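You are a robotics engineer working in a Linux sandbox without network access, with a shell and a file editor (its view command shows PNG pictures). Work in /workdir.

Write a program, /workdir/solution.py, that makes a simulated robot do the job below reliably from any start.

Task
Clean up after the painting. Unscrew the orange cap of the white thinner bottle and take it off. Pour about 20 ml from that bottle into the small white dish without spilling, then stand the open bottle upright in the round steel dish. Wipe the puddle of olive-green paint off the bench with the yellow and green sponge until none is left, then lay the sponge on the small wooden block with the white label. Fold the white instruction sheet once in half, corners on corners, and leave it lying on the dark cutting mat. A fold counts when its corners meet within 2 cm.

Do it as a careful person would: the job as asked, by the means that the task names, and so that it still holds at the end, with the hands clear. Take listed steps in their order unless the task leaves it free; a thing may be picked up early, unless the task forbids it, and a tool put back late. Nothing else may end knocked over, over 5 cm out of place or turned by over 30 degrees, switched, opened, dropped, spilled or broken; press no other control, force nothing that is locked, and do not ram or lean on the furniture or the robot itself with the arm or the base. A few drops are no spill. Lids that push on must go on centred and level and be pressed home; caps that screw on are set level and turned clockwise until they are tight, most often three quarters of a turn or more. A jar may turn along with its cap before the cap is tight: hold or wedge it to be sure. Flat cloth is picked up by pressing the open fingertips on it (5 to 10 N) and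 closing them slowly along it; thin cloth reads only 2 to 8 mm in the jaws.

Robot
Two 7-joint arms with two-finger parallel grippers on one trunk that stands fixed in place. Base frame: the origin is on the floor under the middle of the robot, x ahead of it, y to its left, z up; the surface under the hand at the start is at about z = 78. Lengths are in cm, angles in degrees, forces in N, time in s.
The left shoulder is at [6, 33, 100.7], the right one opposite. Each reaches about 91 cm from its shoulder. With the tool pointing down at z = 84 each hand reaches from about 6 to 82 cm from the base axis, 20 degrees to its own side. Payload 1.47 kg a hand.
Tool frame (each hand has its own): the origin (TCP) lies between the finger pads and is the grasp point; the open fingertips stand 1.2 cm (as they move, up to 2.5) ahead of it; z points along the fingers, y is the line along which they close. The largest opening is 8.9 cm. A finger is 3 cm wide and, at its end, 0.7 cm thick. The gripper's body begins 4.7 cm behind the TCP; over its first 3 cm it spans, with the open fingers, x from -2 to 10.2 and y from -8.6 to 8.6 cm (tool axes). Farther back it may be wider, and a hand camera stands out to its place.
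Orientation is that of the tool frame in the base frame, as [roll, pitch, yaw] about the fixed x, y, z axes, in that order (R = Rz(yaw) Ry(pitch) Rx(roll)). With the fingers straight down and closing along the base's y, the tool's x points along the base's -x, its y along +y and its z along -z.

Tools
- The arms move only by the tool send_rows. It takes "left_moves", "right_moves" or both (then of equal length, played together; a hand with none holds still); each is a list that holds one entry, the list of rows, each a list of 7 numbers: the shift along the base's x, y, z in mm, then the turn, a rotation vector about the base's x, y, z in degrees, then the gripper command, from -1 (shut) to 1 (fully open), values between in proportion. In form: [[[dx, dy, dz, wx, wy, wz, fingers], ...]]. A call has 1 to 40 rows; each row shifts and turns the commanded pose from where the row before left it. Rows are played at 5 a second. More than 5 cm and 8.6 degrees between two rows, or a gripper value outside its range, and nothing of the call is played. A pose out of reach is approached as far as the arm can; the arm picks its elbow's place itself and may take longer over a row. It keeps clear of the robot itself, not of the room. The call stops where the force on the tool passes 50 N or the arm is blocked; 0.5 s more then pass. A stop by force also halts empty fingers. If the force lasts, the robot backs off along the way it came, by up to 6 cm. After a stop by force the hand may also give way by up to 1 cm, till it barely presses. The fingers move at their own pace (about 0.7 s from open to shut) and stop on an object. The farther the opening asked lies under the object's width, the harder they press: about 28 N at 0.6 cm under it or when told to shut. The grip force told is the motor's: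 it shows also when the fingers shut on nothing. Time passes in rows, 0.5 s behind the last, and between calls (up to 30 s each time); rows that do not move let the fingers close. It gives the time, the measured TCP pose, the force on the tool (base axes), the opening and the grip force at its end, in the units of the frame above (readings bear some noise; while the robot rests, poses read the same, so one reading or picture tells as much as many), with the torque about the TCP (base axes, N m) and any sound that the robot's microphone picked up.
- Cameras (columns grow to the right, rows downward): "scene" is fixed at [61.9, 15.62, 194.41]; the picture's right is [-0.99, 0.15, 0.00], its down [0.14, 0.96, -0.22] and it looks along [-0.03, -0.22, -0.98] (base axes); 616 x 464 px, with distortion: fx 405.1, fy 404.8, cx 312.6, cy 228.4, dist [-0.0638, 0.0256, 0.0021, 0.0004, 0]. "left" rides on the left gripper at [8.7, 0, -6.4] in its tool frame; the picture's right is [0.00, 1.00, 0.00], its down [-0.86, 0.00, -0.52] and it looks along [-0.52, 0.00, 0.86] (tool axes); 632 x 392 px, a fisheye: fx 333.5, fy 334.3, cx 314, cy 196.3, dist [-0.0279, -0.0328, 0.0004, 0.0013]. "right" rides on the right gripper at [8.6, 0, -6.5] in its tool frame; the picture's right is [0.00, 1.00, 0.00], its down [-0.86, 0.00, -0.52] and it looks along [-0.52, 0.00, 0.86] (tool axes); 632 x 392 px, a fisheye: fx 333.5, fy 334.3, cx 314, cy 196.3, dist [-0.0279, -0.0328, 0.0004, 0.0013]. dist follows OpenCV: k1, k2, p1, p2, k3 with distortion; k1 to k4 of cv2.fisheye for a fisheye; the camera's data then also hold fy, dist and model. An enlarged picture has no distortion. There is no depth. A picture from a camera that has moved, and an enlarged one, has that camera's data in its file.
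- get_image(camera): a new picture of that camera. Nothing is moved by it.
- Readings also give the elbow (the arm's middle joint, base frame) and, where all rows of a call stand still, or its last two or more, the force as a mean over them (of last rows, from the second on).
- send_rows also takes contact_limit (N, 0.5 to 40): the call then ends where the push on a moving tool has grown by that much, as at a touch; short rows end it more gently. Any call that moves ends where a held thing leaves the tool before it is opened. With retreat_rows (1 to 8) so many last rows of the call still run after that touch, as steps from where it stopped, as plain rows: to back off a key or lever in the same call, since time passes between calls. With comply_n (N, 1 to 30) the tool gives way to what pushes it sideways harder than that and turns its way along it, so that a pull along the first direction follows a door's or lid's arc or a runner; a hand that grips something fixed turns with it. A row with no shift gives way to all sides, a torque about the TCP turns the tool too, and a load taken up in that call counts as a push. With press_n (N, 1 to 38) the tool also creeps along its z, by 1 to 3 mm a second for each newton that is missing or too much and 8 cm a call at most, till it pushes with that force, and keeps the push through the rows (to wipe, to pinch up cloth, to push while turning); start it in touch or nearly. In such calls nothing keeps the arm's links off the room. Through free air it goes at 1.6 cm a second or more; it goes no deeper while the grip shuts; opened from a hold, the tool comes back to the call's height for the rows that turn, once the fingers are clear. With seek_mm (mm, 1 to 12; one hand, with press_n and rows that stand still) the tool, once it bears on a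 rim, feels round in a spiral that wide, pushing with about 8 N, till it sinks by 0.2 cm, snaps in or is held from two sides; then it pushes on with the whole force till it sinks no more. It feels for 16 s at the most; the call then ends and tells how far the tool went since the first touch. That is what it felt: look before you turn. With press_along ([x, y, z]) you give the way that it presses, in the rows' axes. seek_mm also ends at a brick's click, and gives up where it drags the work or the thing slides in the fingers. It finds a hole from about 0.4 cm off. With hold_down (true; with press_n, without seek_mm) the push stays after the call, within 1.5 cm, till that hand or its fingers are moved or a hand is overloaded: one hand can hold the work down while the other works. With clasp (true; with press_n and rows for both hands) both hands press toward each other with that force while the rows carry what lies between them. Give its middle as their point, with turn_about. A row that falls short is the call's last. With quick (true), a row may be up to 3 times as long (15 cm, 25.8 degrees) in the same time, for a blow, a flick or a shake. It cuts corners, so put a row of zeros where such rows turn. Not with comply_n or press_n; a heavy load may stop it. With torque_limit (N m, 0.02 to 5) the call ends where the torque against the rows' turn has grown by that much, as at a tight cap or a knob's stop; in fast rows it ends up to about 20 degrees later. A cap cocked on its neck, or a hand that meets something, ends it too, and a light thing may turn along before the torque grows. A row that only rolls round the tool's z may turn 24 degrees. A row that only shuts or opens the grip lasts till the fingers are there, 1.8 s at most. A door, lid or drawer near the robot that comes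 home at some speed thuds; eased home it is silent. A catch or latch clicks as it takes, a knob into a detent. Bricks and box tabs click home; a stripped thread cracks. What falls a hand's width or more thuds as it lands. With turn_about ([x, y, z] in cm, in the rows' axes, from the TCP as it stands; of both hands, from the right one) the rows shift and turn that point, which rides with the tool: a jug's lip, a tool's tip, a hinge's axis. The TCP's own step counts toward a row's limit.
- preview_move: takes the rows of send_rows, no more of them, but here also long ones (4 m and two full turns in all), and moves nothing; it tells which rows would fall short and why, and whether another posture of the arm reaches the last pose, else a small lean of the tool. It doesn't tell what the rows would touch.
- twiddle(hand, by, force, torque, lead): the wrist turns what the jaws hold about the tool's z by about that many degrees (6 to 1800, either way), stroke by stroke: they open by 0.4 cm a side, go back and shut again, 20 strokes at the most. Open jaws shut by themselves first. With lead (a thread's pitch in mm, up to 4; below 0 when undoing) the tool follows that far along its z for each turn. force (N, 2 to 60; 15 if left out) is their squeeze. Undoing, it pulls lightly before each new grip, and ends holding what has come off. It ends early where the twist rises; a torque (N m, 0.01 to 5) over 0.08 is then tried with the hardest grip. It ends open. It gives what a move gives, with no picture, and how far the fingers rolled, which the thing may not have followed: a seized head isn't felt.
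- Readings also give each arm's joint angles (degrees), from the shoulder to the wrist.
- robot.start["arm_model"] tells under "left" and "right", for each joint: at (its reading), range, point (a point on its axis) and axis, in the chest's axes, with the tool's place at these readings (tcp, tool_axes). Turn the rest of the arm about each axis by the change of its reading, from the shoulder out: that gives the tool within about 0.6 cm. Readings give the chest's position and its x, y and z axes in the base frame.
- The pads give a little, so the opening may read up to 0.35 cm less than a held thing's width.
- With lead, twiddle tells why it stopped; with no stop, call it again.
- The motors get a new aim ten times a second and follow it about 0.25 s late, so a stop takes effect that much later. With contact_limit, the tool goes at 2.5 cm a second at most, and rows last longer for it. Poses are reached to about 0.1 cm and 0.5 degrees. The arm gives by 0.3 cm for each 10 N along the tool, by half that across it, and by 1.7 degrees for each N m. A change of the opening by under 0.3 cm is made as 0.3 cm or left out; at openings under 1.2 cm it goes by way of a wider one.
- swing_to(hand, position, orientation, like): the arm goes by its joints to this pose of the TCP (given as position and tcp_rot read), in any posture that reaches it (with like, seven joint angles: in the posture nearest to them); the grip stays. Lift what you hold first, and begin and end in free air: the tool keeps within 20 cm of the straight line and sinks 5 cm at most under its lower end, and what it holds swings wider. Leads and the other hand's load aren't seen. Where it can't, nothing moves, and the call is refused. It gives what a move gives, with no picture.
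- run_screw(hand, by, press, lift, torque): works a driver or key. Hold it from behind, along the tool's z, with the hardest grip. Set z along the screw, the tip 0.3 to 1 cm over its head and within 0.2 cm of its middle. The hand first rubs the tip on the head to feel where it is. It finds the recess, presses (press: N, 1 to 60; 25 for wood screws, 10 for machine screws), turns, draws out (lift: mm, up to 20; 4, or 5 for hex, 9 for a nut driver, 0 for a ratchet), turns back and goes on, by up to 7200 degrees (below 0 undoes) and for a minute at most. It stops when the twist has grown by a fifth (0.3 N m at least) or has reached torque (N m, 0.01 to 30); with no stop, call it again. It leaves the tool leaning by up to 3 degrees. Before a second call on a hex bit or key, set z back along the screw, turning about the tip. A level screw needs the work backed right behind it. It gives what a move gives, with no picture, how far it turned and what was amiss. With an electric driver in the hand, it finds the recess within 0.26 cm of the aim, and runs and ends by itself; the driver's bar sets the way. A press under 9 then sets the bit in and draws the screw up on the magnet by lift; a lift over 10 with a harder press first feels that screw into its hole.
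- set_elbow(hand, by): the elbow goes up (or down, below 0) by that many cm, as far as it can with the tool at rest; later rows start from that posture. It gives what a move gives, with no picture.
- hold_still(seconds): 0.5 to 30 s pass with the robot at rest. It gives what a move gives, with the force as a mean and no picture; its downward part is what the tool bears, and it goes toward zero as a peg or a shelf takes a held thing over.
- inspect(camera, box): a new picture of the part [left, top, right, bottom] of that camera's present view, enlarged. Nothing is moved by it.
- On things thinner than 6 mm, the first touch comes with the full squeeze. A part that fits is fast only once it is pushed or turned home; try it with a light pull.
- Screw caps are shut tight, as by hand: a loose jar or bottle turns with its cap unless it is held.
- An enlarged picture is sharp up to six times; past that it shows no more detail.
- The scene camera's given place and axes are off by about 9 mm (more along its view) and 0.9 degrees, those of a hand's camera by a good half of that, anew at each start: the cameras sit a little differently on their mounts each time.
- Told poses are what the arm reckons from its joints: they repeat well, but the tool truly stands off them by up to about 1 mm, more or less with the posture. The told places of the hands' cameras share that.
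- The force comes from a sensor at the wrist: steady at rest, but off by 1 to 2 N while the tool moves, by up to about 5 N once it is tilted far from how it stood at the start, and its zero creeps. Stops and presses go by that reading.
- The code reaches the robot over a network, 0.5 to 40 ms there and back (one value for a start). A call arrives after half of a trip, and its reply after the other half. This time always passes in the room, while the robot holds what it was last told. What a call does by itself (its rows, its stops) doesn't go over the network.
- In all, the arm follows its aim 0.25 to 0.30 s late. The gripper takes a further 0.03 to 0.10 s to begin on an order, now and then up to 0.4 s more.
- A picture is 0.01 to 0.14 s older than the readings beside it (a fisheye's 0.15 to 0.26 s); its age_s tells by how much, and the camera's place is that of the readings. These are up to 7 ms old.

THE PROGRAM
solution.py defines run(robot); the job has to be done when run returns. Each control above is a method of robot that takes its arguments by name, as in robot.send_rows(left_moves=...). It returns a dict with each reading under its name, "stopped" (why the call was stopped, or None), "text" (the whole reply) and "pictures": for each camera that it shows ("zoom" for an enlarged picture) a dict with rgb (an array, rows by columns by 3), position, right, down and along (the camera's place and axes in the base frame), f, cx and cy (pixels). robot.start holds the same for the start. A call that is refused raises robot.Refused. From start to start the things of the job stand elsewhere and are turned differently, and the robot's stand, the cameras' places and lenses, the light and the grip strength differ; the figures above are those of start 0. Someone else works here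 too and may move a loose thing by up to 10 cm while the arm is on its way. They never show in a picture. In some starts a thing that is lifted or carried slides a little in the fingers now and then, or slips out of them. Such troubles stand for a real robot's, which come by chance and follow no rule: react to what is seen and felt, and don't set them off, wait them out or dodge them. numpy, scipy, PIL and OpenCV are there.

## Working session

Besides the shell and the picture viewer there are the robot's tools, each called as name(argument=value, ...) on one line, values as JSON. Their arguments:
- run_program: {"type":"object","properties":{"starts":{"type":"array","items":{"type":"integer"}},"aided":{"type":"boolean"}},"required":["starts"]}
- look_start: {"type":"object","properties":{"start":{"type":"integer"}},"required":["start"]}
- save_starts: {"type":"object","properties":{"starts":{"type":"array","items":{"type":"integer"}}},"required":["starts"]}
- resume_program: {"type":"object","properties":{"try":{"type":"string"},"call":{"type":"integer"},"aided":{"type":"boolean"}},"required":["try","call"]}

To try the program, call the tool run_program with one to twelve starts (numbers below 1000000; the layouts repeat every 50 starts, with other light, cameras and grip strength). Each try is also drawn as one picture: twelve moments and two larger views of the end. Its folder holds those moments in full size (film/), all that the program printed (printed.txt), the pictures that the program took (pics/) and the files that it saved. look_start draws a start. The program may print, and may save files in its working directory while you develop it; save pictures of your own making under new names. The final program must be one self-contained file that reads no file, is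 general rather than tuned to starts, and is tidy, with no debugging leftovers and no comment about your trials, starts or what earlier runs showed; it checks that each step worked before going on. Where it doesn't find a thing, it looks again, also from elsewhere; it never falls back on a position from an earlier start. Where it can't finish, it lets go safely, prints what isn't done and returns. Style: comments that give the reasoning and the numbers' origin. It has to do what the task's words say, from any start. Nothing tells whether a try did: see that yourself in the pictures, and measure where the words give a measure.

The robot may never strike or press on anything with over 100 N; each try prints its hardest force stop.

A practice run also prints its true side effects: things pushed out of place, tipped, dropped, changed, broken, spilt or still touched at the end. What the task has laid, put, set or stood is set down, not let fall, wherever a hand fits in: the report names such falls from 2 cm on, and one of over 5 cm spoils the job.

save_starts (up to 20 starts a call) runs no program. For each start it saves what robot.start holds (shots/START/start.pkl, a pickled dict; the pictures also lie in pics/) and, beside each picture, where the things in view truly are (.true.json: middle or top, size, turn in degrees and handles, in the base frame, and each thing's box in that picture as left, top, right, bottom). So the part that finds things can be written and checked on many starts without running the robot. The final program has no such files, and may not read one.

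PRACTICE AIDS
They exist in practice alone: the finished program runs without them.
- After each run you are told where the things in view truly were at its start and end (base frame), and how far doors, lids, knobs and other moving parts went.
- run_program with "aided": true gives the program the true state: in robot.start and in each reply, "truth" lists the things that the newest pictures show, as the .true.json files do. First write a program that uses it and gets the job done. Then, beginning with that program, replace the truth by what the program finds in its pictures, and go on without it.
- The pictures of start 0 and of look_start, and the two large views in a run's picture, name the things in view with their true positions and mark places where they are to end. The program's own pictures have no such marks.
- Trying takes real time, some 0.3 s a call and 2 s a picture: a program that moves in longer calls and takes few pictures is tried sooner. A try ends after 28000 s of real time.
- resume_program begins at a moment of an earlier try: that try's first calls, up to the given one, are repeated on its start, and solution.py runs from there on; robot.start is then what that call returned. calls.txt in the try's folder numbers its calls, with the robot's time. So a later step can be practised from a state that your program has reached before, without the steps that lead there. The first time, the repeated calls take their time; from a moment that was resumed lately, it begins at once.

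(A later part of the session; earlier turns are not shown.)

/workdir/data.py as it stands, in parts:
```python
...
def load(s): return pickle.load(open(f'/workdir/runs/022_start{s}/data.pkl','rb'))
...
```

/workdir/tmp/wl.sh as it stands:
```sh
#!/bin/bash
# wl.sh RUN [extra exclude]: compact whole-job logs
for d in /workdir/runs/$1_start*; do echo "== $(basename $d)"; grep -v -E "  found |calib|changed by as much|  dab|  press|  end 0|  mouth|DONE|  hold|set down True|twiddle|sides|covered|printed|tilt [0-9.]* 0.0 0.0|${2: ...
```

```bash
cd /workdir; for s in 2000 3002 4013 4024 5022 5029; do echo "== $s"; grep -v -E "calib|changed by as much|  dab|  press|  end 0|  mouth|sides|covered|printed|tilt |paint|  plan|mismatch" runs/037_start$s/log.txt | tail -n +7 | sed 's/np.float64//g; s/array//g; s/[][,]/ /g; s/\(\.[0-9]\)[0-9]*/\1/g; s/  */ /g; s/the commanded pose.*//' | cut -c1-130 | uniq | head -48; done
```

```text
== 2000
DONE the whole job 22.3
 INJECT moved cap 37.7 -43.7 0. 
 found cap 45.4 -39.6 0. (0.9) 
 found cap 45.3 -39.7 0. (0.9) 
 hold right 4.3 27.9
 set down True 0.0
 found cap 45.4 -13.0 0. (0.9) 
 hold left 2.5 27.8
 hold right 4.3 28.1
 twiddle 3.8 0.2 0. 0.1 -1.4 -1.7 -1.1 
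 twiddle it has come off its thread and is still held 2.5 0.1 0.1 0. -1.7 -1.9 -1.4 
 hold left 2.5 27.7
DONE opening the bottle and so pouring and standing it in the steel dish 124.6
 set down True 0.0
DONE laying the cap aside 139.3
 INJECT moved white dish 41.1 -29.8 0. 
 found white dish 49.9 -29.3 0. (0.6) (0.2) 
 found white dish 49.9 -29.3 0. (0.6) 
 settled 18.8
DONE pouring 20 ml into the white dish 197.2
 INJECT moved steel dish 41. 22.2 0. 
 hold left 2.0 27.9
 found steel dish 33.4 23.8 0. (0.5) 
 found steel dish 33.4 24.0 0. (0.7) 
 set down True 0.0
DONE standing the bottle in the steel dish 235.7
DONE clearing the hands 239.2
 found white dish 49.6 -29.3 0. (0.5) 
 found sponge 44.6 37.0 -1.1 (0.7) 
 found block 34.1 -17.5 -36.3 (0.6) 
 found sheet 65.8 6.5 94.2 (0.2) (0.2) (0.2) 
 INJECT moved sponge 50.6 39.4 1.4 
 found sponge 44.7 37. -1.2 (0.8) 
 found sponge 44.7 36.9 -1.0 (0.9) 
 hold left 4.7 8.4
 set down True -0.0
 found sponge 43.4 17.4 165.1 (0.9) 
 hold right 4.6 8.1
 INJECT moved block 34.5 -8.5 -66.2 
 found block 25.0 -9.1 271.3 (0.2) 
 found block 10.1 -28.3 -115.3 (0.2) 
 SHORT right 2.4 3.1 0. -0.1 -0.2 -4.2 41.5 -87.2 4.6 167.5 5. 99.7 -26.4 
 SHORT right 2.3 3.1 -0.0 -0.1 -0.2 -4.2 41.5 -87.2 4.7 167.5 5. 99.7 -26.4 
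FAIL laying the sponge on the block Trouble("the right hand can't get to 11. -27. 96. ") "/workdir/src/c_hand.py" line 102 in trav
DONE clearing the hands 414.5
 INJECT moved sheet 62.2 10.6 85.5 
 found sheet 70.7 2.4 4.1 (0.6) (0.4) (0.3) 
 found sheet 70.6 2.5 4.0 (0.5) (0.3) (0.3) (0.2) 
== 3002
DONE the whole job 22.9
 found cap 34.8 -14.1 0. (0.9) 
 hold left 2.5 27.8
 INJECT drop left 'travel' 'lift_standing' 39.7 -6.7 100.8 
 SLIP left None 39.7 -6.7 100.8 46.9 0.0 22.4
 found fallen bottle 30.9 -3.0 175.1 (0.5) (0.2) 
 found fallen bottle 31.1 -2.9 174.4 (0.7) (0.7) 
 hold right 5.1 26.9
 found fallen bottle 31.2 -2.8 175.4 (0.7) (0.3) 
 hold right 5.1 27.9
 found fallen bottle 31.2 -3.5 176.7 (0.7) (0.7) (0.2) 
 hold right 5.0 27.9
 found fallen bottle 31.2 -4.1 178.0 (0.7) (0.7) (0.2) 
 hold right 5.0 27.9
 found fallen bottle 31.2 -4.0 179.4 (0.7) (0.7) 
 hold right 5.2 28.1
FAIL opening the bottle and so pouring and standing it in the steel dish Trouble("the fallen bottle can't be gripped") "/workdir/s
DONE clearing the hands 172.7
 found white dish 31.5 1.0 0. (0.4) 
 found sponge 40.2 25.9 93.7 (0.6) 
 found block 34.5 -33.1 -51.5 (0.6) 
 found sheet 70.8 2.7 4.2 (0.4) (0.2) 
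 found sponge 40.2 25.8 93.8 (0.9) 
 hold left 4.6 7.9
 set down True -0.0
 found sponge 36.7 19.6 150.6 (0.9) 
 hold right 4.6 7.8
 found block 34.4 -32.8 -51.6 (0.8) 
 set down True -0.0
 lying (( 34.5 -32.8 128.5 ) (0.9)) 34.4 -32.8 -51.6 
DONE laying the sponge on the block 356.6
DONE clearing the hands 358.2
 found sheet 70.7 2.5 4.1 (0.6) (0.3) (0.3) 
 SHORT right -0.6 -2.4 0.4 -3. -2.4 3.1 -7.8 -15.7 45. 140.9 -44.6 18.4 -11. 
DONE folding the sheet 487.1
DONE clearing the hands 488.6
Not done: opening the bottle and so pouring and standing it in the steel dish (the fallen bottle can't be gripped)
== 4013
DONE the whole job 24.9
 found cap 42.9 -40.4 0. (0.9) 
 hold right 4.3 27.9
 INJECT drop right 'travel' 'bring_bottle' 40.8 -24.3 89.6 
 SLIP right None 40.8 -24.3 89.6 47.2 0.0 23.0
 found fallen bottle 73.1 59.1 257.7 (0.2) 
FAIL opening the bottle and so pouring and standing it in the steel dish Trouble('the bottle has rolled out of reach') "/workdir/s
DONE clearing the hands 77.5
 found white dish 44.2 -29.8 0. (0.5) 
 found sponge 30.8 26.9 118.8 (0.7) 
 found block 32.2 -28.7 -84.0 (0.4) (0.2) 
 found sheet 65.5 2.5 4.0 (0.4) (0.4) 
 found sponge 30.9 27.0 119.1 (0.9) 
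 hold right 4.6 7.8
 INJECT drop right 'travel' 'wipe' 37.9 -15.9 87.5 
 SLIP right None 37.9 -15.9 87.5 204.1 4.3 0.1
 found white dish 44.1 -30.0 0. (0.5) 
 found sponge 38.2 -16.0 32.1 (0.7) 
 found block 32.1 -28.7 -84.8 (0.4) 
 found sheet 65.5 2.5 4.1 (0.4) (0.3) 
 found sponge 38.2 -16. 31.9 (0.9) 
 hold right 4.6 7.9
 INJECT drop right 'travel' 'lay_sponge' 33.1 -25.8 94.6 
 SLIP right None 33.1 -25.8 94.6 315.7 4.3 0.1
 found sponge 34.3 -22.4 87.3 (0.3) 
 found sponge 35.2 -22.3 101.4 (0.4) (0.3) (0.3) 
 found sponge 34.4 -22.3 86.9 (0.4) (0.4) (0.4) (0.3) 
 found sponge 35.2 -22.2 100.8 (0.4) (0.4) (0.3) 
 found sponge 34.4 -22.3 87.1 (0.4) (0.4) (0.4) 
 found sponge 34.4 -25.3 4.2 (0.4) (0.3) 
FAIL laying the sponge on the block Trouble("the sponge can't be gripped") "/workdir/src/h_job.py" line 455 in take return self.ta
DONE clearing the hands 360.4
 found sheet 65.6 2.5 3.8 (0.7) (0.4) (0.3) (0.3) 
DONE folding the sheet 492.6
DONE clearing the hands 494.2
Not done: opening the bottle and so pouring and standing it in the steel dish (the bottle has rolled out of reach); laying the spo
== 4024
DONE the whole job 21.8
 found cap 40.0 -41.2 0. (0.9) 
 hold right 4.3 27.8
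 INJECT drop right 'travel' 'bring_bottle' 34.0 -28.7 89.2 
 SLIP right None 34.0 -28.7 89.2 44.8 0.0 19.5
 found fallen bottle 37.6 -25.2 75.4 (0.6) (0.2) 
 found fallen bottle 37.1 -27.2 255.4 (0.5) 
 found fallen bottle 37.6 -25.0 75.6 (0.6) (0.2) 
 found fallen bottle 37.2 -26.9 255.2 (0.5) (0.2) 
 found fallen bottle 37.6 -25.0 75.5 (0.6) 
 found fallen bottle 37.0 -27.3 255.0 (0.5) 
FAIL opening the bottle and so pouring and standing it in the steel dish Trouble("the fallen bottle can't be gripped") "/workdir/s
DONE clearing the hands 108.8
 found white dish 45.4 -27.1 0. (0.5) 
 found sponge 42.8 39.0 71.3 (0.7) 
 found block 30.7 -39.9 89.0 (0.6) 
 found sheet 65.7 -2.4 4.1 (0.5) (0.3) 
 found sponge 42.8 39.1 71.2 (0.9) 
 hold left 4.6 8.3
 set down True -0.1
 found sponge 34.0 21.0 150.1 (0.9) 
 hold right 4.6 8.1
 INJECT drop right 'travel' 'lay_sponge' 32.5 -36.1 93.9 
 SLIP right None 32.5 -36.1 93.9 262.1 4.4 0.1
 found sponge 33.1 -35.4 128.9 (0.3) 
 found sponge 33.5 -34.6 129.8 (0.4) 
 found sponge 32.9 -34.1 129.9 (0.4) 
 found sponge 33.5 -34.7 129.8 (0.4) 
 found sponge 32.9 -34.1 129.6 (0.4) 
 found sponge 33.5 -34.7 129.4 (0.4) 
 hold right 4.5 7.5
 found block 30.6 -39.8 88.5 (0.8) (0.2) 
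 set down True 0.2
 lying (( 30.7 -40.1 88.5 ) (0.8)) 30.6 -39.8 88.5 
DONE laying the sponge on the block 348.4
DONE clearing the hands 349.9
 found sheet 65.8 -2.5 3.9 (0.6) (0.4) (0.3) 
DONE folding the sheet 479.9
DONE clearing the hands 481.4
Not done: opening the bottle and so pouring and standing it in the steel dish (the fallen bottle can't be gripped)
== 5022
DONE the whole job 22.6
 found cap 28.5 -31.7 0. (0.8) 
 hold right 4.3 27.8
 set down True -0.0
 found cap 31.4 -14.5 0. (0.9) 
 hold left 2.5 28.3
 SLIP left None 31.4 -14.5 99.0 65.8 2.5 0.1
 found cap 32.2 -9.2 0. (0.8) 
 found cap 32.1 -9.2 0. (0.9) 
 hold left 2.5 27.9
 hold right 4.3 27.7
 twiddle 3.8 0.5 0.1 0.2 1. -0.4 -1.1 
 twiddle it has come off its thread and is still held 2.5 0.4 -0.1 0.5 0.7 0.1 -1.5 
 INJECT drop left 'shift' 'uncap' 51.9 12.0 109.1 
 hold left 0.0 22.9
 twiddle it turns too hard or the strokes slip at about 0.7 N m 4.1 0.2 -0.1 0.4 0.8 -0.5 -1.7 
 twiddle it turns too hard or the strokes slip at about 0.6 N m 3.8 0.5 0.2 0.5 1. -0.2 -1.6 
 twiddle it turns too hard or the strokes slip at about 0.6 N m 3.8 0.1 0.2 0.4 1.1 -0.4 -1.3 
 twiddle it turns too hard or the strokes slip at about 0.7 N m 3.8 0.3 0.1 0.7 1.3 -0.4 -1.3 
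 twiddle it turns too hard or the strokes slip at about 0.7 N m 3.8 -0.1 0. 0.4 1. -0.5 -1.4 
 twiddle it turns too hard or the strokes slip at about 0.7 N m 3.8 0.1 0.2 0.8 1. -0.4 -1.6 
FAIL opening the bottle and so pouring and standing it in the steel dish Trouble("the cap doesn't come off") "/workdir/src/h_job.p
 STOP right 19 (right hand): the arm was blocked (forearm on something outside); 
 STOP right 3 (right hand): the arm was blocked; 
DONE clearing the hands 353.9
 found white dish 32.3 -22.7 0. (0.6) 
 found sponge 31.7 30.9 127.0 (0.6) 
 found block 39.6 -38.2 -94.0 (0.6) 
 found sheet 65.6 2.7 4.4 (0.4) (0.3) 
 found sponge 31.7 30.9 127.4 (0.9) 
 hold left 4.6 8.0
 INJECT drop left 'travel' 'take_sponge' 35.2 22.2 83.2 
 SLIP left None 35.2 22.2 83.3 390.9 4.3 1.1
 found white dish 32.3 -22.7 0. (0.6) 
 found sponge 33.8 25.4 139.2 (0.7) 
 found block 39.6 -38.2 -94.2 (0.6) 
 found sheet 65.6 2.7 4.3 (0.4) (0.3) 
 found sponge 33.8 25.4 139.1 (0.9) 
 hold right 4.6 8.0
 found block 39.6 -38.3 -94.2 (0.8) 
 INJECT drop right 'move' 'lay_sponge' 39.6 -38.2 86.0 
 SLIP right None 39.6 -38.2 86.0 553.4 4.3 0.1
 found sponge 39.4 -39.0 84.3 (0.5) 
 found sponge 39.7 -38.0 85.0 (0.4) 
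 hold right 4.6 7.5
 found block 39.6 -38.3 -94.2 (0.8) 
 set down True 0.0
 lying (( 39.6 -38.8 85.1 ) (0.9)) 39.6 -38.3 -94.2 
== 5029
DONE the whole job 22.0
 found cap 42.8 -22.9 0. (0.9) 
 hold right 4.3 28.0
 set down True -0.0
 found cap 39.4 -18.0 0. (0.9) 
 hold left 2.5 27.7
 hold right 4.3 27.7
 twiddle 3.8 0.2 -0.3 0. 0.2 0.2 -1.7 
 twiddle it has come off its thread and is still held 2.5 0.1 -0.1 -0.2 0. 0.1 -1.8 
 INJECT drop left 'shift' 'uncap' 51.9 11.9 109.1 
 hold left 0.0 22.8
DONE opening the bottle and so pouring and standing it in the steel dish 126.0
DONE laying the cap aside 129.9
 found white dish 32.0 -8.2 0. (0.7) 
 RIM None
 found white dish 32.1 -8.2 0. (0.7) 
 RIM None
 found white dish 32.3 -8.3 0. (0.8) 
 RIM None
 found white dish 32.3 -8.2 0. (0.8) 
 settled 0.0
 RIM None
 found white dish 32.3 -8.2 0. (0.7) 
FAIL pouring 20 ml into the white dish Trouble("the bottle's open mouth isn't in sight") "/workdir/src/h_job.py" line 401 in tilt_
 hold left 2.5 27.5
 found steel dish 47.3 38.4 0. (0.8) 
 set down True 0.6
FAIL standing the bottle in the steel dish Trouble("the bottle doesn't stand upright in the steel dish") "/workdir/src/j_run.py" l
DONE clearing the hands 303.8
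 found loose cap 54.9 -56.5 0. (0.2) (0.2) 
DONE picking up the fallen cap 323.2
 found white dish 32.0 -8.3 0. (0.5) 
 found sponge 33.0 33.2 127.5 (0.6) 
 found block 39.8 -35.3 9.0 (0.6) 
 found sheet 65.6 2.5 4.2 (0.4) (0.3) 
 found sponge 32.9 33.2 127.5 (0.9) 
 hold left 4.6 7.6
 INJECT drop left 'travel' 'take_sponge' 35.8 21.7 83.2 
 SLIP left None 35.8 21.7 83.2 358.7 4.4 0.7
 found white dish 32.0 -8.2 0. (0.5) 
 found sponge 34.8 24.7 142.0 (0.6) 
 found block 39.8 -35.3 8.9 (0.6) 
 found sheet 65.7 2.4 3.9 (0.4) (0.3) 
 found sponge 34.6 24.8 142.5 (0.9) 
 hold right 4.6 7.7
 found block 39.7 -35.4 9.0 (0.8) 
 INJECT drop right 'move' 'lay_sponge' 39.6 -35.4 86.0 
 SLIP right None 39.6 -35.4 86.0 521.8 4.4 0.1
```

```bash
cd /workdir; python - <<'EOF'
import pickle,numpy as np
tr=pickle.load(open('runs/037_start5022/trace.pkl','rb'))
np.set_printoptions(precision=2,suppress=True,linewidth=200)
for i,t in enumerate(tr):
    if 56<t[2]<74 or 320<t[2]<352: print(i+1,t[0],t[1],t[2],t[3],t[7],t[8],t[9] and t[9][:60])
EOF
ls runs/037_start5022/film | head -20; grep -c . runs/037_start5022/calls.txt; sed -n 28,40p runs/037_start5022/calls.txt; tmp/wl.sh 037 | grep -E "==|\||settled|mismatch" | cut -c1-200 | paste -s | sed 's/==/\n/g' | tr -d '\t'
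```

```text
30 send_rows left 59.1 [ 31.58 -14.62  97.89] (5.47, 0.1) [ 0.1 -0.6  0. ] None
31 send_rows left 59.9 [ 31.58 -14.48  96.51] (5.47, 0.1) [-0.1  0.   0.3] None
32 get_image left 59.9 [ 31.58 -14.48  96.51] (5.47, 0.1) [-0.1  0.   0.3] None
33 send_rows left 61.1 [ 31.4  -14.55  94.4 ] (5.47, 0.1) [ 0.  -0.3  0.6] None
34 send_rows left 63.2 [ 31.45 -14.58  90.5 ] (5.47, 0.1) [-0.2 -0.1  0.4] None
35 send_rows left 64.4 [ 31.46 -14.56  90.52] (2.59, 28.3) [ 0.2 -0.3  0.2] None
36 send_rows left 65.8 [ 31.43 -14.54  99.09] (2.59, 0.1) [ 0.2 -0.1 -0.6] None
37 send_rows left 66.9 [ 31.45 -14.55  99.1 ] (8.87, 0.1) [ 0.2 -0.3  0.1] None
38 send_rows left 68.1 [ 31.51 -14.57 104.04] (8.87, 0.1) [ 0.5 -0.1  0.5] None
39 send_rows left 72.8 [ 33.9   50.07 108.13] (8.87, 0.1) [ 0.2 -0.6 -0.1] None
40 send_rows right 73.5 [ 34.09 -49.98 108.01] (7.43, 0.0) [ 0.6  0.3 -0.3] None
81 send_rows left 321.5 [ 51.81  11.89 106.78] (8.87, 0.2) [0.  0.2 0.7] None
82 send_rows left 322.6 [ 51.85  11.96 111.71] (8.87, 0.1) [0.7 0.1 0.6] None
83 send_rows left 325.8 [ 34.01  50.05 107.99] (8.87, 0.0) [ 0.2 -0.1  0.5] None
84 send_rows right 327.0 [ 51.93  12.04 106.08] (4.25, 27.0) [ 1.1 -0.2 -1.8] None
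85 send_rows right 333.8 [ 53.46 -48.98 105.98] (4.25, 26.3) [ 1.1 -0.2 -1.8] None
86 send_rows right 342.3 [ 53.46 -49.01  89.99] (4.25, 26.7) [ 1.3 -0.4 -1.6] None
87 send_rows right 346.4 [ 53.59 -49.23  84.08] (4.25, 26.3) [ 1.1 -0.7  2. ] stopped in row 19 (right hand): the arm was blocked (forearm
88 send_rows right 347.6 [ 53.62 -49.18  84.24] (8.87, 0.1) [ 1.  -0.2 -0.9] None
89 send_rows right 348.8 [ 53.07 -51.93  84.21] (8.87, 0.1) [ 1.2 -0.2 -1.1] stopped in row 3 (right hand): the arm was blocked; the comm
90 send_rows right 350.1 [ 53.1  -51.79  98.07] (8.87, 0.1) [ 1.2 -0.3 -1. ] None
00_0s.png
01_32s.png
02_52s.png
03_79s.png
04_104s.png
05_160s.png
06_242s.png
07_342s.png
08_429s.png
09_536s.png
10_629s.png
11_747s.png
303
28 51.6 s send_rows
29 54.4 s send_rows
30 59.1 s send_rows
31 59.9 s send_rows
32 60.3 s get_image
33 61.1 s send_rows
34 63.2 s send_rows
35 64.4 s send_rows
36 65.8 s send_rows
37 66.9 s send_rows
38 68.1 s send_rows
39 72.8 s send_rows
40 73.5 s send_rows

 037_start200089.0|1.1|0.0 89.5|5.0|0.0 90.0|11.4|0.0 90.5|11.4|0.0 91.0|10.4|0.0 91.5|12.6|0.0 92.0|15.7|0.0  settled 18.88 mismatch 0.22
 037_start200788.0|6.7|0.0 88.5|8.1|0.0 89.0|11.4|0.0 89.5|15.7|0.0  settled 19.15 mismatch 0.54
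 037_start202789.0|2.9|0.0 89.5|4.3|0.0 90.0|5.5|0.0 90.5|9.9|0.0 91.0|11.1|0.0 91.5|11.1|0.0 92.0|16.2|0.0  settled 19.96 mismatch 0.10
 037_start3002 mismatch 0.12
 037_start300588.0|4.8|0.0 88.5|7.2|0.0 89.0|10.1|0.0 89.5|12.4|0.0 90.0|17.8|0.0  settled 20.77 mismatch 0.12
 037_start301787.0|0.6|0.0 87.5|6.7|0.0 88.0|8.9|0.0 88.5|11.4|0.0 89.0|11.6|0.0 89.5|14.2|0.0 90.0|13.6|0.0 90.5|17.0|0.0  settled 20.77 mismatch 0.22
 037_start302187.0|1.2|0.0 87.5|5.9|0.0 88.0|9.4|0.0 88.5|10.1|0.0 89.0|12.6|0.0 89.5|16.8|0.0  settled 19.96 mismatch 6.32e-14
 037_start4013 mismatch 0.22
 037_start4024 mismatch 0.09
 037_start5022 mismatch 0.62
 037_start502975.0|0.1|0.0 75.5|0.1|0.0 76.0|0.1|0.0 76.5|0.1|0.0 77.0|0.1|0.0 77.5|0.1|0.0 78.0|5.7|0.0 78.5|12.6|0.0 79.0|12.4|0.0 79.5|13.1|0.0 81.0|14.2|0.0 82.0|12.6|0.0 82.5|14.2|0.0 84.0|12.6|0.0 84.5|12.9|0.0 85.0|18.1|0.0  settled 0.085.0|12.6|0.0 85.5|14.2|0.0  mismatch 0.09
 037_start600689.0|2.7|0.0 89.5|5.2|0.0 90.0|9.6|0.0 90.5|11.4|0.0 91.0|12.6|0.0 91.5|16.0|0.0  settled 18.88 mismatch 0.22
```

```bash
cd /workdir; python - <<'EOF'
import pickle,numpy as np,glob
np.set_printoptions(precision=2,suppress=True,linewidth=200)
for f in sorted(glob.glob('runs/03[57]_*/trace.pkl')):
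    tr=pickle.load(open(f,'rb'))
    for i,t in enumerate(tr):
        if t[1]=='left' and abs(t[3][2]-90.55)<0.3 and t[7][1]>20: print(f[5:18],t[8][2],tr[i+1][8][2],tr[i+1][7],tr[i+2][8][2]); break
EOF
cat > solution.py <<'EOF'
def run(robot):
    s=robot.start
    print(s['text'])
    for i in range(3):
        r=robot.send_rows(left_moves=[[[0,0,0,0,0,0,-1]]]); print(r['time_s'],r['left_gripper_width'],r['left_gripper_force'],r['left_force'],r['stopped'])
    r=robot.get_image(camera='left')
    print([t for t in r.get('truth',[]) if 'thinner' in t['name']])
EOF
```

```text
035_start101/ 0.4 -0.5 (2.56, 27.8) -0.8
035_start1011 0.1 -0.6 (2.6, 28.0) -0.4
035_start109/ 0.1 -0.5 (2.56, 27.7) -0.7
035_start154/ 0.2 -0.8 (2.61, 27.5) -0.9
035_start166/ 0.1 -0.9 (2.59, 28.0) -0.6
035_start219/ 0.3 -0.8 (2.55, 28.2) -0.5
035_start226/ 0.2 -0.6 (2.52, 27.6) -0.7
035_start283/ -0.1 -1.0 (2.6, 28.3) -0.7
037_start2000 0.1 -1.2 (2.56, 27.5) -0.6
037_start2007 0.0 -1.3 (2.58, 28.2) -1.1
037_start2027 0.0 -0.9 (2.57, 28.3) -0.7
037_start3002 -0.1 -1.0 (2.58, 27.6) -0.3
037_start3005 0.0 -1.4 (2.56, 28.1) -0.2
037_start3017 0.2 -0.5 (2.6, 28.1) 0.3
037_start3021 0.1 -0.7 (2.6, 27.6) 0.0
037_start5022 0.2 -0.6 (2.59, 0.1) 0.1
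037_start5029 0.3 -0.7 (2.56, 27.8) -0.5
```

resume_program(try="037_start5022", call=37, aided=true)

```text
start 5022: the program ran to its end; ended at 70 s after 4 calls; force stops 0; side effects: sponge was laid on the spill, not wiped over it; picture: runs/038_start5022/film.png
truly, at the start (base frame, cm): thinner bottle middle [28.6, -31.7, 83.8], turned -158.0 degrees; white mixing dish middle [32.4, -22.8, 79.1], turned 111.0 degrees; dish top [46.8, 43.4, 79.4], turned -160.0 degrees; sponge middle [31.8, 30.9, 79.6]; wooden display base middle [39.6, -38.4, 78.9], turned 176.0 degrees; instruction sheet middle [65.7, 2.5, 78.3], its own corners [[50.2, 11.8, 78.0], [51.7, -8.9, 78.0], [81.1, -6.8, 78.3], [79.6, 13.9, 78.4]], 100% lying open; cutting mat top [75.3, 3.8, 78.3], turned -90.0 degrees; thinner cap middle [28.6, -31.7, 89.2], turned -158.0 degrees; timer dial middle [57.5, -33.5, 82.8], turned to 0.0 degrees (shut 0.0, open 355.0); kitchen timer middle [57.5, -33.5, 79.7], turned -90.0 degrees; black computer mouse middle [63.0, -21.9, 80.1], turned -87.0 degrees; right mouse button middle [65.6, -23.5, 81.0], turned to -0.0 degrees (shut 0.0, open 2.0); left mouse button middle [65.3, -20.0, 81.0], turned to -0.0 degrees (shut 0.0, open 2.0)
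truly, at the end (base frame, cm): thinner bottle middle [32.3, -9.2, 83.8], turned -132.0 degrees; white mixing dish middle [32.4, -22.8, 79.1], turned 111.0 degrees; dish top [46.8, 43.4, 79.4], turned -160.0 degrees; sponge middle [31.8, 30.9, 79.6]; wooden display base middle [39.6, -38.4, 78.9], turned 176.0 degrees; instruction sheet middle [65.7, 2.5, 78.3], its own corners [[50.2, 11.8, 78.0], [51.7, -8.9, 78.0], [81.1, -6.8, 78.3], [79.6, 13.9, 78.4]], 100% lying open; cutting mat top [75.3, 3.8, 78.3], turned -90.0 degrees; thinner cap middle [32.3, -9.2, 89.2], turned -132.0 degrees; timer dial middle [57.5, -33.5, 82.8], turned to 0.0 degrees (shut 0.0, open 355.0); kitchen timer middle [57.5, -33.5, 79.7], turned -90.0 degrees; black computer mouse middle [63.0, -21.9, 80.1], turned -87.0 degrees; left mouse button middle [65.3, -20.0, 81.0], turned to -0.0 degrees (shut 0.0, open 2.0); tweezer leg middle [53.7, -65.9, 78.4], turned to -0.0 degrees (shut 0.0, open 6.0); steel tweezers middle [54.3, -66.7, 78.4], turned -90.0 degrees; right mouse button middle [65.6, -23.5, 81.0], turned to -0.0 degrees (shut 0.0, open 2.0); pencil middle [60.0, -57.5, 78.4], turned -2.0 degrees
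truly, parts that move: timer dial turns from 0 (shut) to 355 (open) degrees: 0 at the start, 0 to 0 on the way, 0 at the end; right mouse button turns from 0 (shut) to 2 (open) degrees: -0 at the start, -0 to -0 on the way, -0 at the end; left mouse button turns from 0 (shut) to 2 (open) degrees: -0 at the start, -0 to -0 on the way, -0 at the end; lamp head turns from -25 (shut) to 45 (open) degrees: 0 at the start, 0 to 0 on the way, 0 at the end; tweezer leg turns from 0 (shut) to 6 (open) degrees: -0 at the start, -0 to -0 on the way, -0 at the end
time_s: 66.9
left_position: [31.45, -14.53, 99.11]
left_tcp_rot: [-180.0, 0.2, -9.8]
left_force: [0.2, -0.3, 0.1]
left_mean force: [0.14, -0.21, -0.03]
left_moment: [0.03, 0.02, 0.0]
left_gripper_width: 8.87
left_gripper_force: 0.1
left_joint angles: [26.3, 16.0, 40.6, 97.0, -10.8, 71.1, 59.5]
left_elbow: [15.19, 24.68, 127.81]
right_position: [33.98, -50.04, 107.92]
right_tcp_rot: [179.9, 0.3, 0.2]
right_force: [0.5, 0.2, 0.0]
right_mean force: [0.51, 0.17, -0.02]
right_moment: [-0.02, 0.08, -0.02]
right_gripper_width: 7.43
right_gripper_force: 0.0
right_joint angles: [22.4, -39.8, -36.8, 124.5, -22.6, 89.5, -7.4]
right_elbow: [-7.1, -41.8, 125.9]
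left joints allow a turn about the tool's z of: [260.0, -120.0]
chest position: [-0.01, -0.02, 100.71]
chest axes: [[1.0, 0.0, 0.0], [0.0, 1.0, 0.0], [0.0, 0.0, 1.0]]
68.3 0.0 22.9 [0.3, -0.2, 0.2] None
69.0 0.0 22.5 [0.1, -0.3, 0.3] None
69.8 0.0 22.5 [0.2, -0.1, 0.3] None
[{'name': 'thinner bottle', 'centre': [32.3, -9.2, 83.8], 'size': [4.4, 4.4, 11.6], 'yaw': -132.0, 'tilt': 0, 'foot_top_z': [78.0, 89.6]}, {'name': 'thinner cap', 'centre': [32.3, -9.2, 89.2], 'size': [2.6, 2.6, 1.4], 'yaw': -132.0, 'tilt': 0, 'foot_top_z': [88.5, 89.9]}]
```

resume_program(try="037_start5022", call=36, aided=true)

```text
start 5022: the program ran to its end; ended at 68 s after 4 calls; force stops 0; side effects: thinner/cap is still touched; sponge was laid on the spill, not wiped over it; picture: runs/039_start5022/film.png
truly, at the start (base frame, cm): thinner bottle middle [28.6, -31.7, 83.8], turned -158.0 degrees; white mixing dish middle [32.4, -22.8, 79.1], turned 111.0 degrees; dish top [46.8, 43.4, 79.4], turned -160.0 degrees; sponge middle [31.8, 30.9, 79.6]; wooden display base middle [39.6, -38.4, 78.9], turned 176.0 degrees; instruction sheet middle [65.7, 2.5, 78.3], its own corners [[50.2, 11.8, 78.0], [51.7, -8.9, 78.0], [81.1, -6.8, 78.3], [79.6, 13.9, 78.4]], 100% lying open; cutting mat top [75.3, 3.8, 78.3], turned -90.0 degrees; thinner cap middle [28.6, -31.7, 89.2], turned -158.0 degrees; timer dial middle [57.5, -33.5, 82.8], turned to 0.0 degrees (shut 0.0, open 355.0); kitchen timer middle [57.5, -33.5, 79.7], turned -90.0 degrees; black computer mouse middle [63.0, -21.9, 80.1], turned -87.0 degrees; right mouse button middle [65.6, -23.5, 81.0], turned to -0.0 degrees (shut 0.0, open 2.0); left mouse button middle [65.3, -20.0, 81.0], turned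 to -0.0 degrees (shut 0.0, open 2.0)
truly, at the end (base frame, cm): thinner bottle middle [31.6, -14.4, 92.2], turned -128.0 degrees; white mixing dish middle [32.4, -22.8, 79.1], turned 111.0 degrees; dish top [46.8, 43.4, 79.4], turned -160.0 degrees; sponge middle [31.8, 30.9, 79.6]; wooden display base middle [39.6, -38.4, 78.9], turned 176.0 degrees; instruction sheet middle [65.7, 2.5, 78.3], its own corners [[50.2, 11.8, 78.0], [51.7, -8.9, 78.0], [81.1, -6.8, 78.3], [79.6, 13.9, 78.4]], 100% lying open; cutting mat top [75.3, 3.8, 78.3], turned -90.0 degrees; thinner cap middle [31.6, -14.6, 97.6], turned -128.0 degrees; timer dial middle [57.5, -33.5, 82.8], turned to 0.0 degrees (shut 0.0, open 355.0); kitchen timer middle [57.5, -33.5, 79.7], turned -90.0 degrees; black computer mouse middle [63.0, -21.9, 80.1], turned -87.0 degrees; left mouse button middle [65.3, -20.0, 81.0], turned to -0.0 degrees (shut 0.0, open 2.0); tweezer leg middle [53.7, -65.9, 78.4], turned to -0.0 degrees (shut 0.0, open 6.0); steel tweezers middle [54.3, -66.7, 78.4], turned -90.0 degrees; right mouse button middle [65.6, -23.5, 81.0], turned to -0.0 degrees (shut 0.0, open 2.0); pencil middle [60.0, -57.5, 78.4], turned -2.0 degrees
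truly, parts that move: timer dial turns from 0 (shut) to 355 (open) degrees: 0 at the start, 0 to 0 on the way, 0 at the end; right mouse button turns from 0 (shut) to 2 (open) degrees: -0 at the start, -0 to -0 on the way, -0 at the end; left mouse button turns from 0 (shut) to 2 (open) degrees: -0 at the start, -0 to -0 on the way, -0 at the end; lamp head turns from -25 (shut) to 45 (open) degrees: 0 at the start, 0 to 0 on the way, 0 at the end; tweezer leg turns from 0 (shut) to 6 (open) degrees: -0 at the start, -0 to -0 on the way, -0 at the end
time_s: 65.8
left_position: [31.43, -14.52, 99.1]
left_tcp_rot: [-180.0, 0.2, -9.8]
left_force: [0.2, -0.1, -0.6]
left_moment: [-0.02, 0.02, -0.01]
left_gripper_width: 2.59
left_gripper_force: 0.6
left_joint angles: [26.3, 16.0, 40.6, 97.1, -10.8, 71.1, 59.5]
left_elbow: [15.19, 24.69, 127.81]
right_position: [33.99, -50.05, 107.91]
right_tcp_rot: [179.9, 0.3, 0.2]
right_force: [0.5, 0.1, -0.1]
right_moment: [0.0, 0.07, -0.01]
right_gripper_width: 7.43
right_gripper_force: 0.1
right_joint angles: [22.4, -39.8, -36.8, 124.5, -22.6, 89.5, -7.4]
right_elbow: [-7.12, -41.8, 125.9]
left joints allow a turn about the tool's z of: [260.0, -120.0]
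chest position: [-0.01, -0.02, 100.71]
chest axes: [[1.0, 0.0, 0.0], [0.0, 1.0, 0.0], [0.0, 0.0, 1.0]]
66.5 2.59 27.9 [0.1, -0.3, -0.6] None
67.3 2.59 27.7 [0.0, 0.0, -0.6] None
68.0 2.59 27.8 [0.1, -0.2, -0.6] None
[{'name': 'thinner bottle', 'centre': [31.6, -14.4, 92.2], 'size': [4.4, 4.4, 11.6], 'yaw': -128.0, 'tilt': 2, 'foot_top_z': [86.3, 98.0]}, {'name': 'thinner cap', 'centre': [31.6, -14.6, 97.6], 'size': [2.6, 2.6, 1.4], 'yaw': -128.0, 'tilt': 2, 'foot_top_z': [96.8, 98.3]}]
```

```bash
cd /workdir; ls runs/037_start4013/pics | head -30 | paste -s; cat runs/037_start4013/pics/$(ls runs/037_start4013/pics | grep json | sed -n 5p); echo; grep -h calib runs/037_start4013/log.txt; 
echo mouth scores; for d in runs/03[57]_*; do grep -E "^  mouth \[.*\] [0-9.-]+$" $d/log.txt | tr -d '[]' | awk -v d=$d 'NF==6{if(m==""||$6<m)m=$6; if($6>M)M=$6; if(f=="")f=$6} END{printf "%s first %s min %s max %s; ", substr(d,15), f,m,M}'; done; echo
python - <<'EOF'
import glob,re,numpy as np
S={}
for f in sorted(glob.glob('runs/03[3-7]*/log.txt')):
    n=0
    for l in open(f):
        m=re.match(r'  found (.*?) \[(.*?)\] (.*)',l)
        if m:
            n+=1; sc=[float(x) for x in re.findall(r'\(([\d.]+)\)',m.group(3))]
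            S.setdefault((m.group(1),n<=6),[]).append((sc[0],sc[1] if len(sc)>1 else 0,f[5:18]))
for k,v in sorted(S.items()): print(k,len(v),[(a,c[4:]) for a,b,c in sorted(v)[:5]],'second',max(b for a,b,c in v))
EOF
```

```text
000_left.json	000_left.png	000_right.json	000_right.png	000_scene.json	000_scene.png	002_left.json	002_left.png	004_right.json	004_right.png	007_left.json	007_left.png	009_left.json	009_left.png	013_right.json	013_right.png	016_right.json	016_right.png	022_right.json	022_right.png	038_left.json	038_left.png	040_left.json	040_left.png	043_left.json	043_left.png	047_right.json	047_right.png	049_right.json	049_right.png
{"position": [24.59, -26.51, 118.58], "right": [0.1729, 0.9849, 0.0009], "down": [0.845, -0.1489, 0.5138], "along": [0.5062, -0.088, -0.858], "f": 333.5, "cx": 314.0, "cy": 196.3, "fy": 334.3, "dist": [-0.0279, -0.0328, 0.0004, 0.0013], "model": "fisheye", "age_s": 0.201}
  calib 1111 859 0.08 [-0.27  0.51  0.05 -0.56 -0.54  0.14 -0.04 -0.27  0.08  0.19 -0.24 -0.34]
mouth scores
101 first 0.44 min 0.33 max 0.59; 1011 first 0.52 min 0.51 max 0.69; 109 first 0.51 min 0.51 max 0.65; 154 first 0.53 min 0.53 max 0.69; 166 first 0.49 min 0.32 max 0.58; 219 first 0.49 min 0.33 max 0.6; 226 first 0.49 min 0.49 max 0.59; 283 first 0.47 min 0.47 max 0.64; 2000 first 0.47 min 0.47 max 0.65; 2007 first 0.5 min 0.43 max 0.58; 2027 first 0.5 min 0.5 max 0.67; 3002 first  min  max ; 3005 first 0.49 min 0.41 max 0.59; 3017 first 0.48 min 0.48 max 0.59; 3021 first 0.47 min 0.34 max 0.6; 4013 first  min  max ; 4024 first  min  max ; 5022 first 0.18 min 0.18 max 0.18; 5029 first 0.27 min 0.08 max 0.39; 6006 first 0.53 min 0.53 max 0.69; 
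('block', False) 45 [(0.26, 'start2000'), (0.29, 'start2000'), (0.31, 'start2007'), (0.44, 'start4013'), (0.45, 'start4013')] second 0.63
('block', True) 33 [(0.52, 'start36/l'), (0.55, 'start3036'), (0.55, 'start3008'), (0.56, 'start2027'), (0.57, 'start8/lo')] second 0.4
('cap', False) 61 [(0.8, 'start3005'), (0.81, 'start5022'), (0.82, 'start166/'), (0.82, 'start2027'), (0.82, 'start3017')] second 0
('cap', True) 33 [(0.71, 'start3002'), (0.73, 'start283/'), (0.76, 'start1011'), (0.76, 'start154/'), (0.77, 'start109/')] second 0.32
('fallen bottle', False) 15 [(0.28, 'start4013'), (0.52, 'start3002'), (0.55, 'start4024'), (0.55, 'start4024'), (0.56, 'start4024')] second 0.77
('loose cap', False) 1 [(0.23, 'start5029')] second 0.22
('sheet', False) 52 [(0.29, 'start2000'), (0.4, 'start3002'), (0.41, 'start3005'), (0.42, 'start5029'), (0.43, 'start4013')] second 0.46
('sheet', True) 33 [(0.46, 'start12/l'), (0.47, 'start5029'), (0.47, 'start12/l'), (0.49, 'start1/lo'), (0.49, 'start36/l')] second 0.32
('sponge', False) 77 [(0.3, 'start4024'), (0.31, 'start4013'), (0.38, 'start5029'), (0.4, 'start4013'), (0.46, 'start2007')] second 0.81
('sponge', True) 33 [(0.56, 'start3005'), (0.61, 'start2007'), (0.63, 'start1011'), (0.64, 'start3036'), (0.66, 'start5029')] second 0
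('steel dish', False) 27 [(0.5, 'start2007'), (0.56, 'start2027'), (0.59, 'start2000'), (0.63, 'start23/l'), (0.64, 'start23/l')] second 0
('steel dish', True) 33 [(0.29, 'start12/l'), (0.29, 'start12/l'), (0.31, 'start23/l'), (0.32, 'start23/l'), (0.35, 'start6006')] second 0
('white dish', False) 46 [(0.33, 'start2007'), (0.49, 'start3002'), (0.51, 'start6006'), (0.53, 'start3017'), (0.54, 'start2000')] second 0.39
('white dish', True) 33 [(0.45, 'start283/'), (0.46, 'start109/'), (0.46, 'start23/l'), (0.46, 'start23/l'), (0.47, 'start9/lo')] second 0.33
```

```bash
cd /workdir && wc -l src/* && cat src/head.txt && cat src/c_hand.py
```

```text
      0 src/__pycache__
     86 src/a_geom.py
     83 src/b_view.py
    178 src/c_hand.py
     94 src/d_calib.py
    164 src/e_find.py
    122 src/f_room.py
     85 src/g_liquid.py
    570 src/h_job.py
      7 src/head.txt
    332 src/i_fold.py
     37 src/j_run.py
   1758 totalwc: src/__pycache__: Is a directory
```

```bash
cd /workdir && cat src/a_geom.py src/b_view.py
```

```text
import time
from contextlib import suppress
from functools import cached_property
from itertools import product

import cv2
import numpy as np
from scipy import ndimage
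from scipy.optimize import least_squares, minimize
from scipy.spatial.transform import Rotation

X, Y, Z = np.eye(3)


class Trouble(Exception):
    """A step can't be finished; the text says why."""


class Slipped(Trouble):
    """A carried thing has left the fingers."""


# ------------------------------------------------------------------ geometry

def heading(degrees):
    """The level unit vector with that azimuth."""
    return np.array([np.cos(np.radians(degrees)), np.sin(np.radians(degrees)), 0.0])


def azimuth(vector):
    return float(np.degrees(np.arctan2(vector[1], vector[0])))


def wrap(degrees, period=360):
    return (degrees + period / 2) % period - period / 2


def at(point, z):
    """The point's x and y at height z."""
    return np.array([point[0], point[1], z], float)


def apart(a, b):
    """The level distance of two points."""
    return float(np.hypot(a[0] - b[0], a[1] - b[1]))


def ramp(value, low, high):
    """0 at `low`, 1 at `high`, and level beyond them."""
    return np.clip((value - low) / (high - low), 0, 1)


def matrix(turn):
    """The matrix of a rotation vector in degrees."""
    return Rotation.from_rotvec(np.radians(turn)).as_matrix()


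def turn_of(rot):
    return np.degrees(Rotation.from_matrix(rot).as_rotvec())


def pointing(camera, lean=0.0, toward=None):
    """The tool pointing down with its camera on the side of azimuth `camera`, then leant so
    that the fingers point `lean` degrees off the vertical toward an azimuth (the camera's)."""
    tilt = np.cross(heading(camera if toward is None else toward), Z) * lean
    return matrix(tilt) @ matrix(Z * camera) @ np.diag([1.0, -1.0, -1.0])


def tilt_and_camera(rot):
    """Undoes `pointing`: the lean as a rotation vector, and the camera's azimuth."""
    axis = np.cross(-Z, rot[:, 2])
    size = np.linalg.norm(axis)
    tilt = axis / max(size, 1e-9) * np.degrees(np.arctan2(size, -rot[2, 2]))
    return tilt, azimuth(matrix(-tilt) @ rot[:, 0])


def tip_ahead(width):
    """How far the fingertips stand ahead of the TCP: they swing forward as they close."""
    return float(np.interp(width, [0, 5, 7, 7.7, 8.36, 8.9], [2.6, 2.35, 1.95, 1.75, 1.52, 1.3]))


def vantage(target, distance, rot):
    """The pose from which a hand's camera sees the target at that distance, 23 degrees off the
    fingers' line: a little above the picture's middle, where the fingers don't hide it."""
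    sight = rot @ np.array([-np.sin(np.radians(23)), 0, np.cos(np.radians(23))])
    return target - sight * distance - rot @ np.array([8.7, 0, -6.4]), rot
from a_geom import *


# ------------------------------------------------------------------- cameras

# The bench's wood as log(red/green), log(blue/green) and log(green), for a camera with no cast.
WOOD = np.array([0.33, -0.41, 4.5])


class View:
    """A picture with its camera. `mount` corrects the camera's told place: a shift (cm) and a
    turn (degrees), both in the camera's own axes. `tone` is how that camera shows the bench."""

    def __init__(self, picture, mount=np.zeros(6), tone=WOOD):
        self.picture, self.tone = picture, tone
        self.rgb = np.ascontiguousarray(picture["rgb"], np.uint8)
        told = np.array([picture["right"], picture["down"], picture["along"]], float).T
        self.position = np.array(picture["position"], float) + told @ mount[:3]
        self.axes = told @ matrix(mount[3:])
        self.f = picture["f"]
        self.scale = np.array([picture["f"], picture.get("fy", picture["f"])])
        self.middle = np.array([picture["cx"], picture["cy"]])
        self.fisheye = picture["dist"] if picture.get("model") == "fisheye" else None

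    def bend(self, angle):
        k = self.fisheye
        return angle * (1 + k[0] * angle ** 2 + k[1] * angle ** 4 + k[2] * angle ** 6 + k[3] * angle ** 8)

    def project(self, points):
        """Pixels of base-frame points; far outside the picture where the lens doesn't see them."""
        local = (np.asarray(points, float) - self.position) @ self.axes
        off = np.hypot(local[..., 0], local[..., 1]) + 1e-9
        angle = np.arctan2(off, local[..., 2])
        seen = angle < 1.1
        angle = np.minimum(angle, 1.1)
        radius = np.where(seen, np.tan(angle) if self.fisheye is None else self.bend(angle), 9.0)
        return local[..., :2] * (radius / off)[..., None] * self.scale + self.middle

    def rays(self, pixels):
        flat = (np.asarray(pixels, float) - self.middle) / self.scale
        radius = np.hypot(flat[..., 0], flat[..., 1]) + 1e-9
        if self.fisheye is None:
            angle = np.arctan(radius)
        else:
            table = np.linspace(0, 1.25, 500)
            angle = np.interp(radius, self.bend(table), table)
        local = np.concatenate([flat * (np.sin(angle) / radius)[..., None], np.cos(angle)[..., None]], -1)
        return local @ self.axes.T

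    def on_level(self, pixels, z):
        """Where the pixels' rays meet the level z."""
        rays = self.rays(pixels)
        return self.position + rays * ((z - self.position[2]) / rays[..., 2])[..., None]

    def sample(self, image, points):
        """The image's values at a two-dimensional array of base-frame points."""
        pixels = self.project(points).astype(np.float32)
        return cv2.remap(image, pixels[..., 0], pixels[..., 1], cv2.INTER_LINEAR)

    def colours(self, points):  #DEV
        return self.sample(self.rgb, points)  #DEV

    @cached_property
    def usable(self):
        """1 where the picture shows the room, 0 in the lens's black corners and on the fingers."""
        dark = (cv2.blur(self.rgb, (5, 5)).max(-1) < 45).astype(np.uint8)
        if self.fisheye is None:
            return np.ones(dark.shape, np.float32)
        _, labels = cv2.connectedComponents(cv2.morphologyEx(dark, cv2.MORPH_OPEN, np.ones((7, 7))))
        rim = np.unique(np.r_[labels[-1], labels[:, 0], labels[:, -1]])
        return 1 - cv2.dilate(np.isin(labels, rim[rim > 0]).astype(np.float32), np.ones((7, 7)))

    @cached_property
    def logs(self):
        red, green, blue = np.moveaxis(np.log(cv2.GaussianBlur(self.rgb.astype(np.float32), (0, 0), 0.8) + 4), -1, 0)
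        return np.dstack([red - green, blue - green, green])

    @cached_property
    def tints(self):
        """Redness, warmth and light, free of the camera's cast and gain. Shade and glare move a
        colour along the line from wood to grey; redness is measured across that line."""
        red, blue, light = np.moveaxis((self.logs - self.tone + WOOD).astype(np.float32), -1, 0)
        return red + 0.55 * blue, red - blue, light - WOOD[2].astype(np.float32)
```

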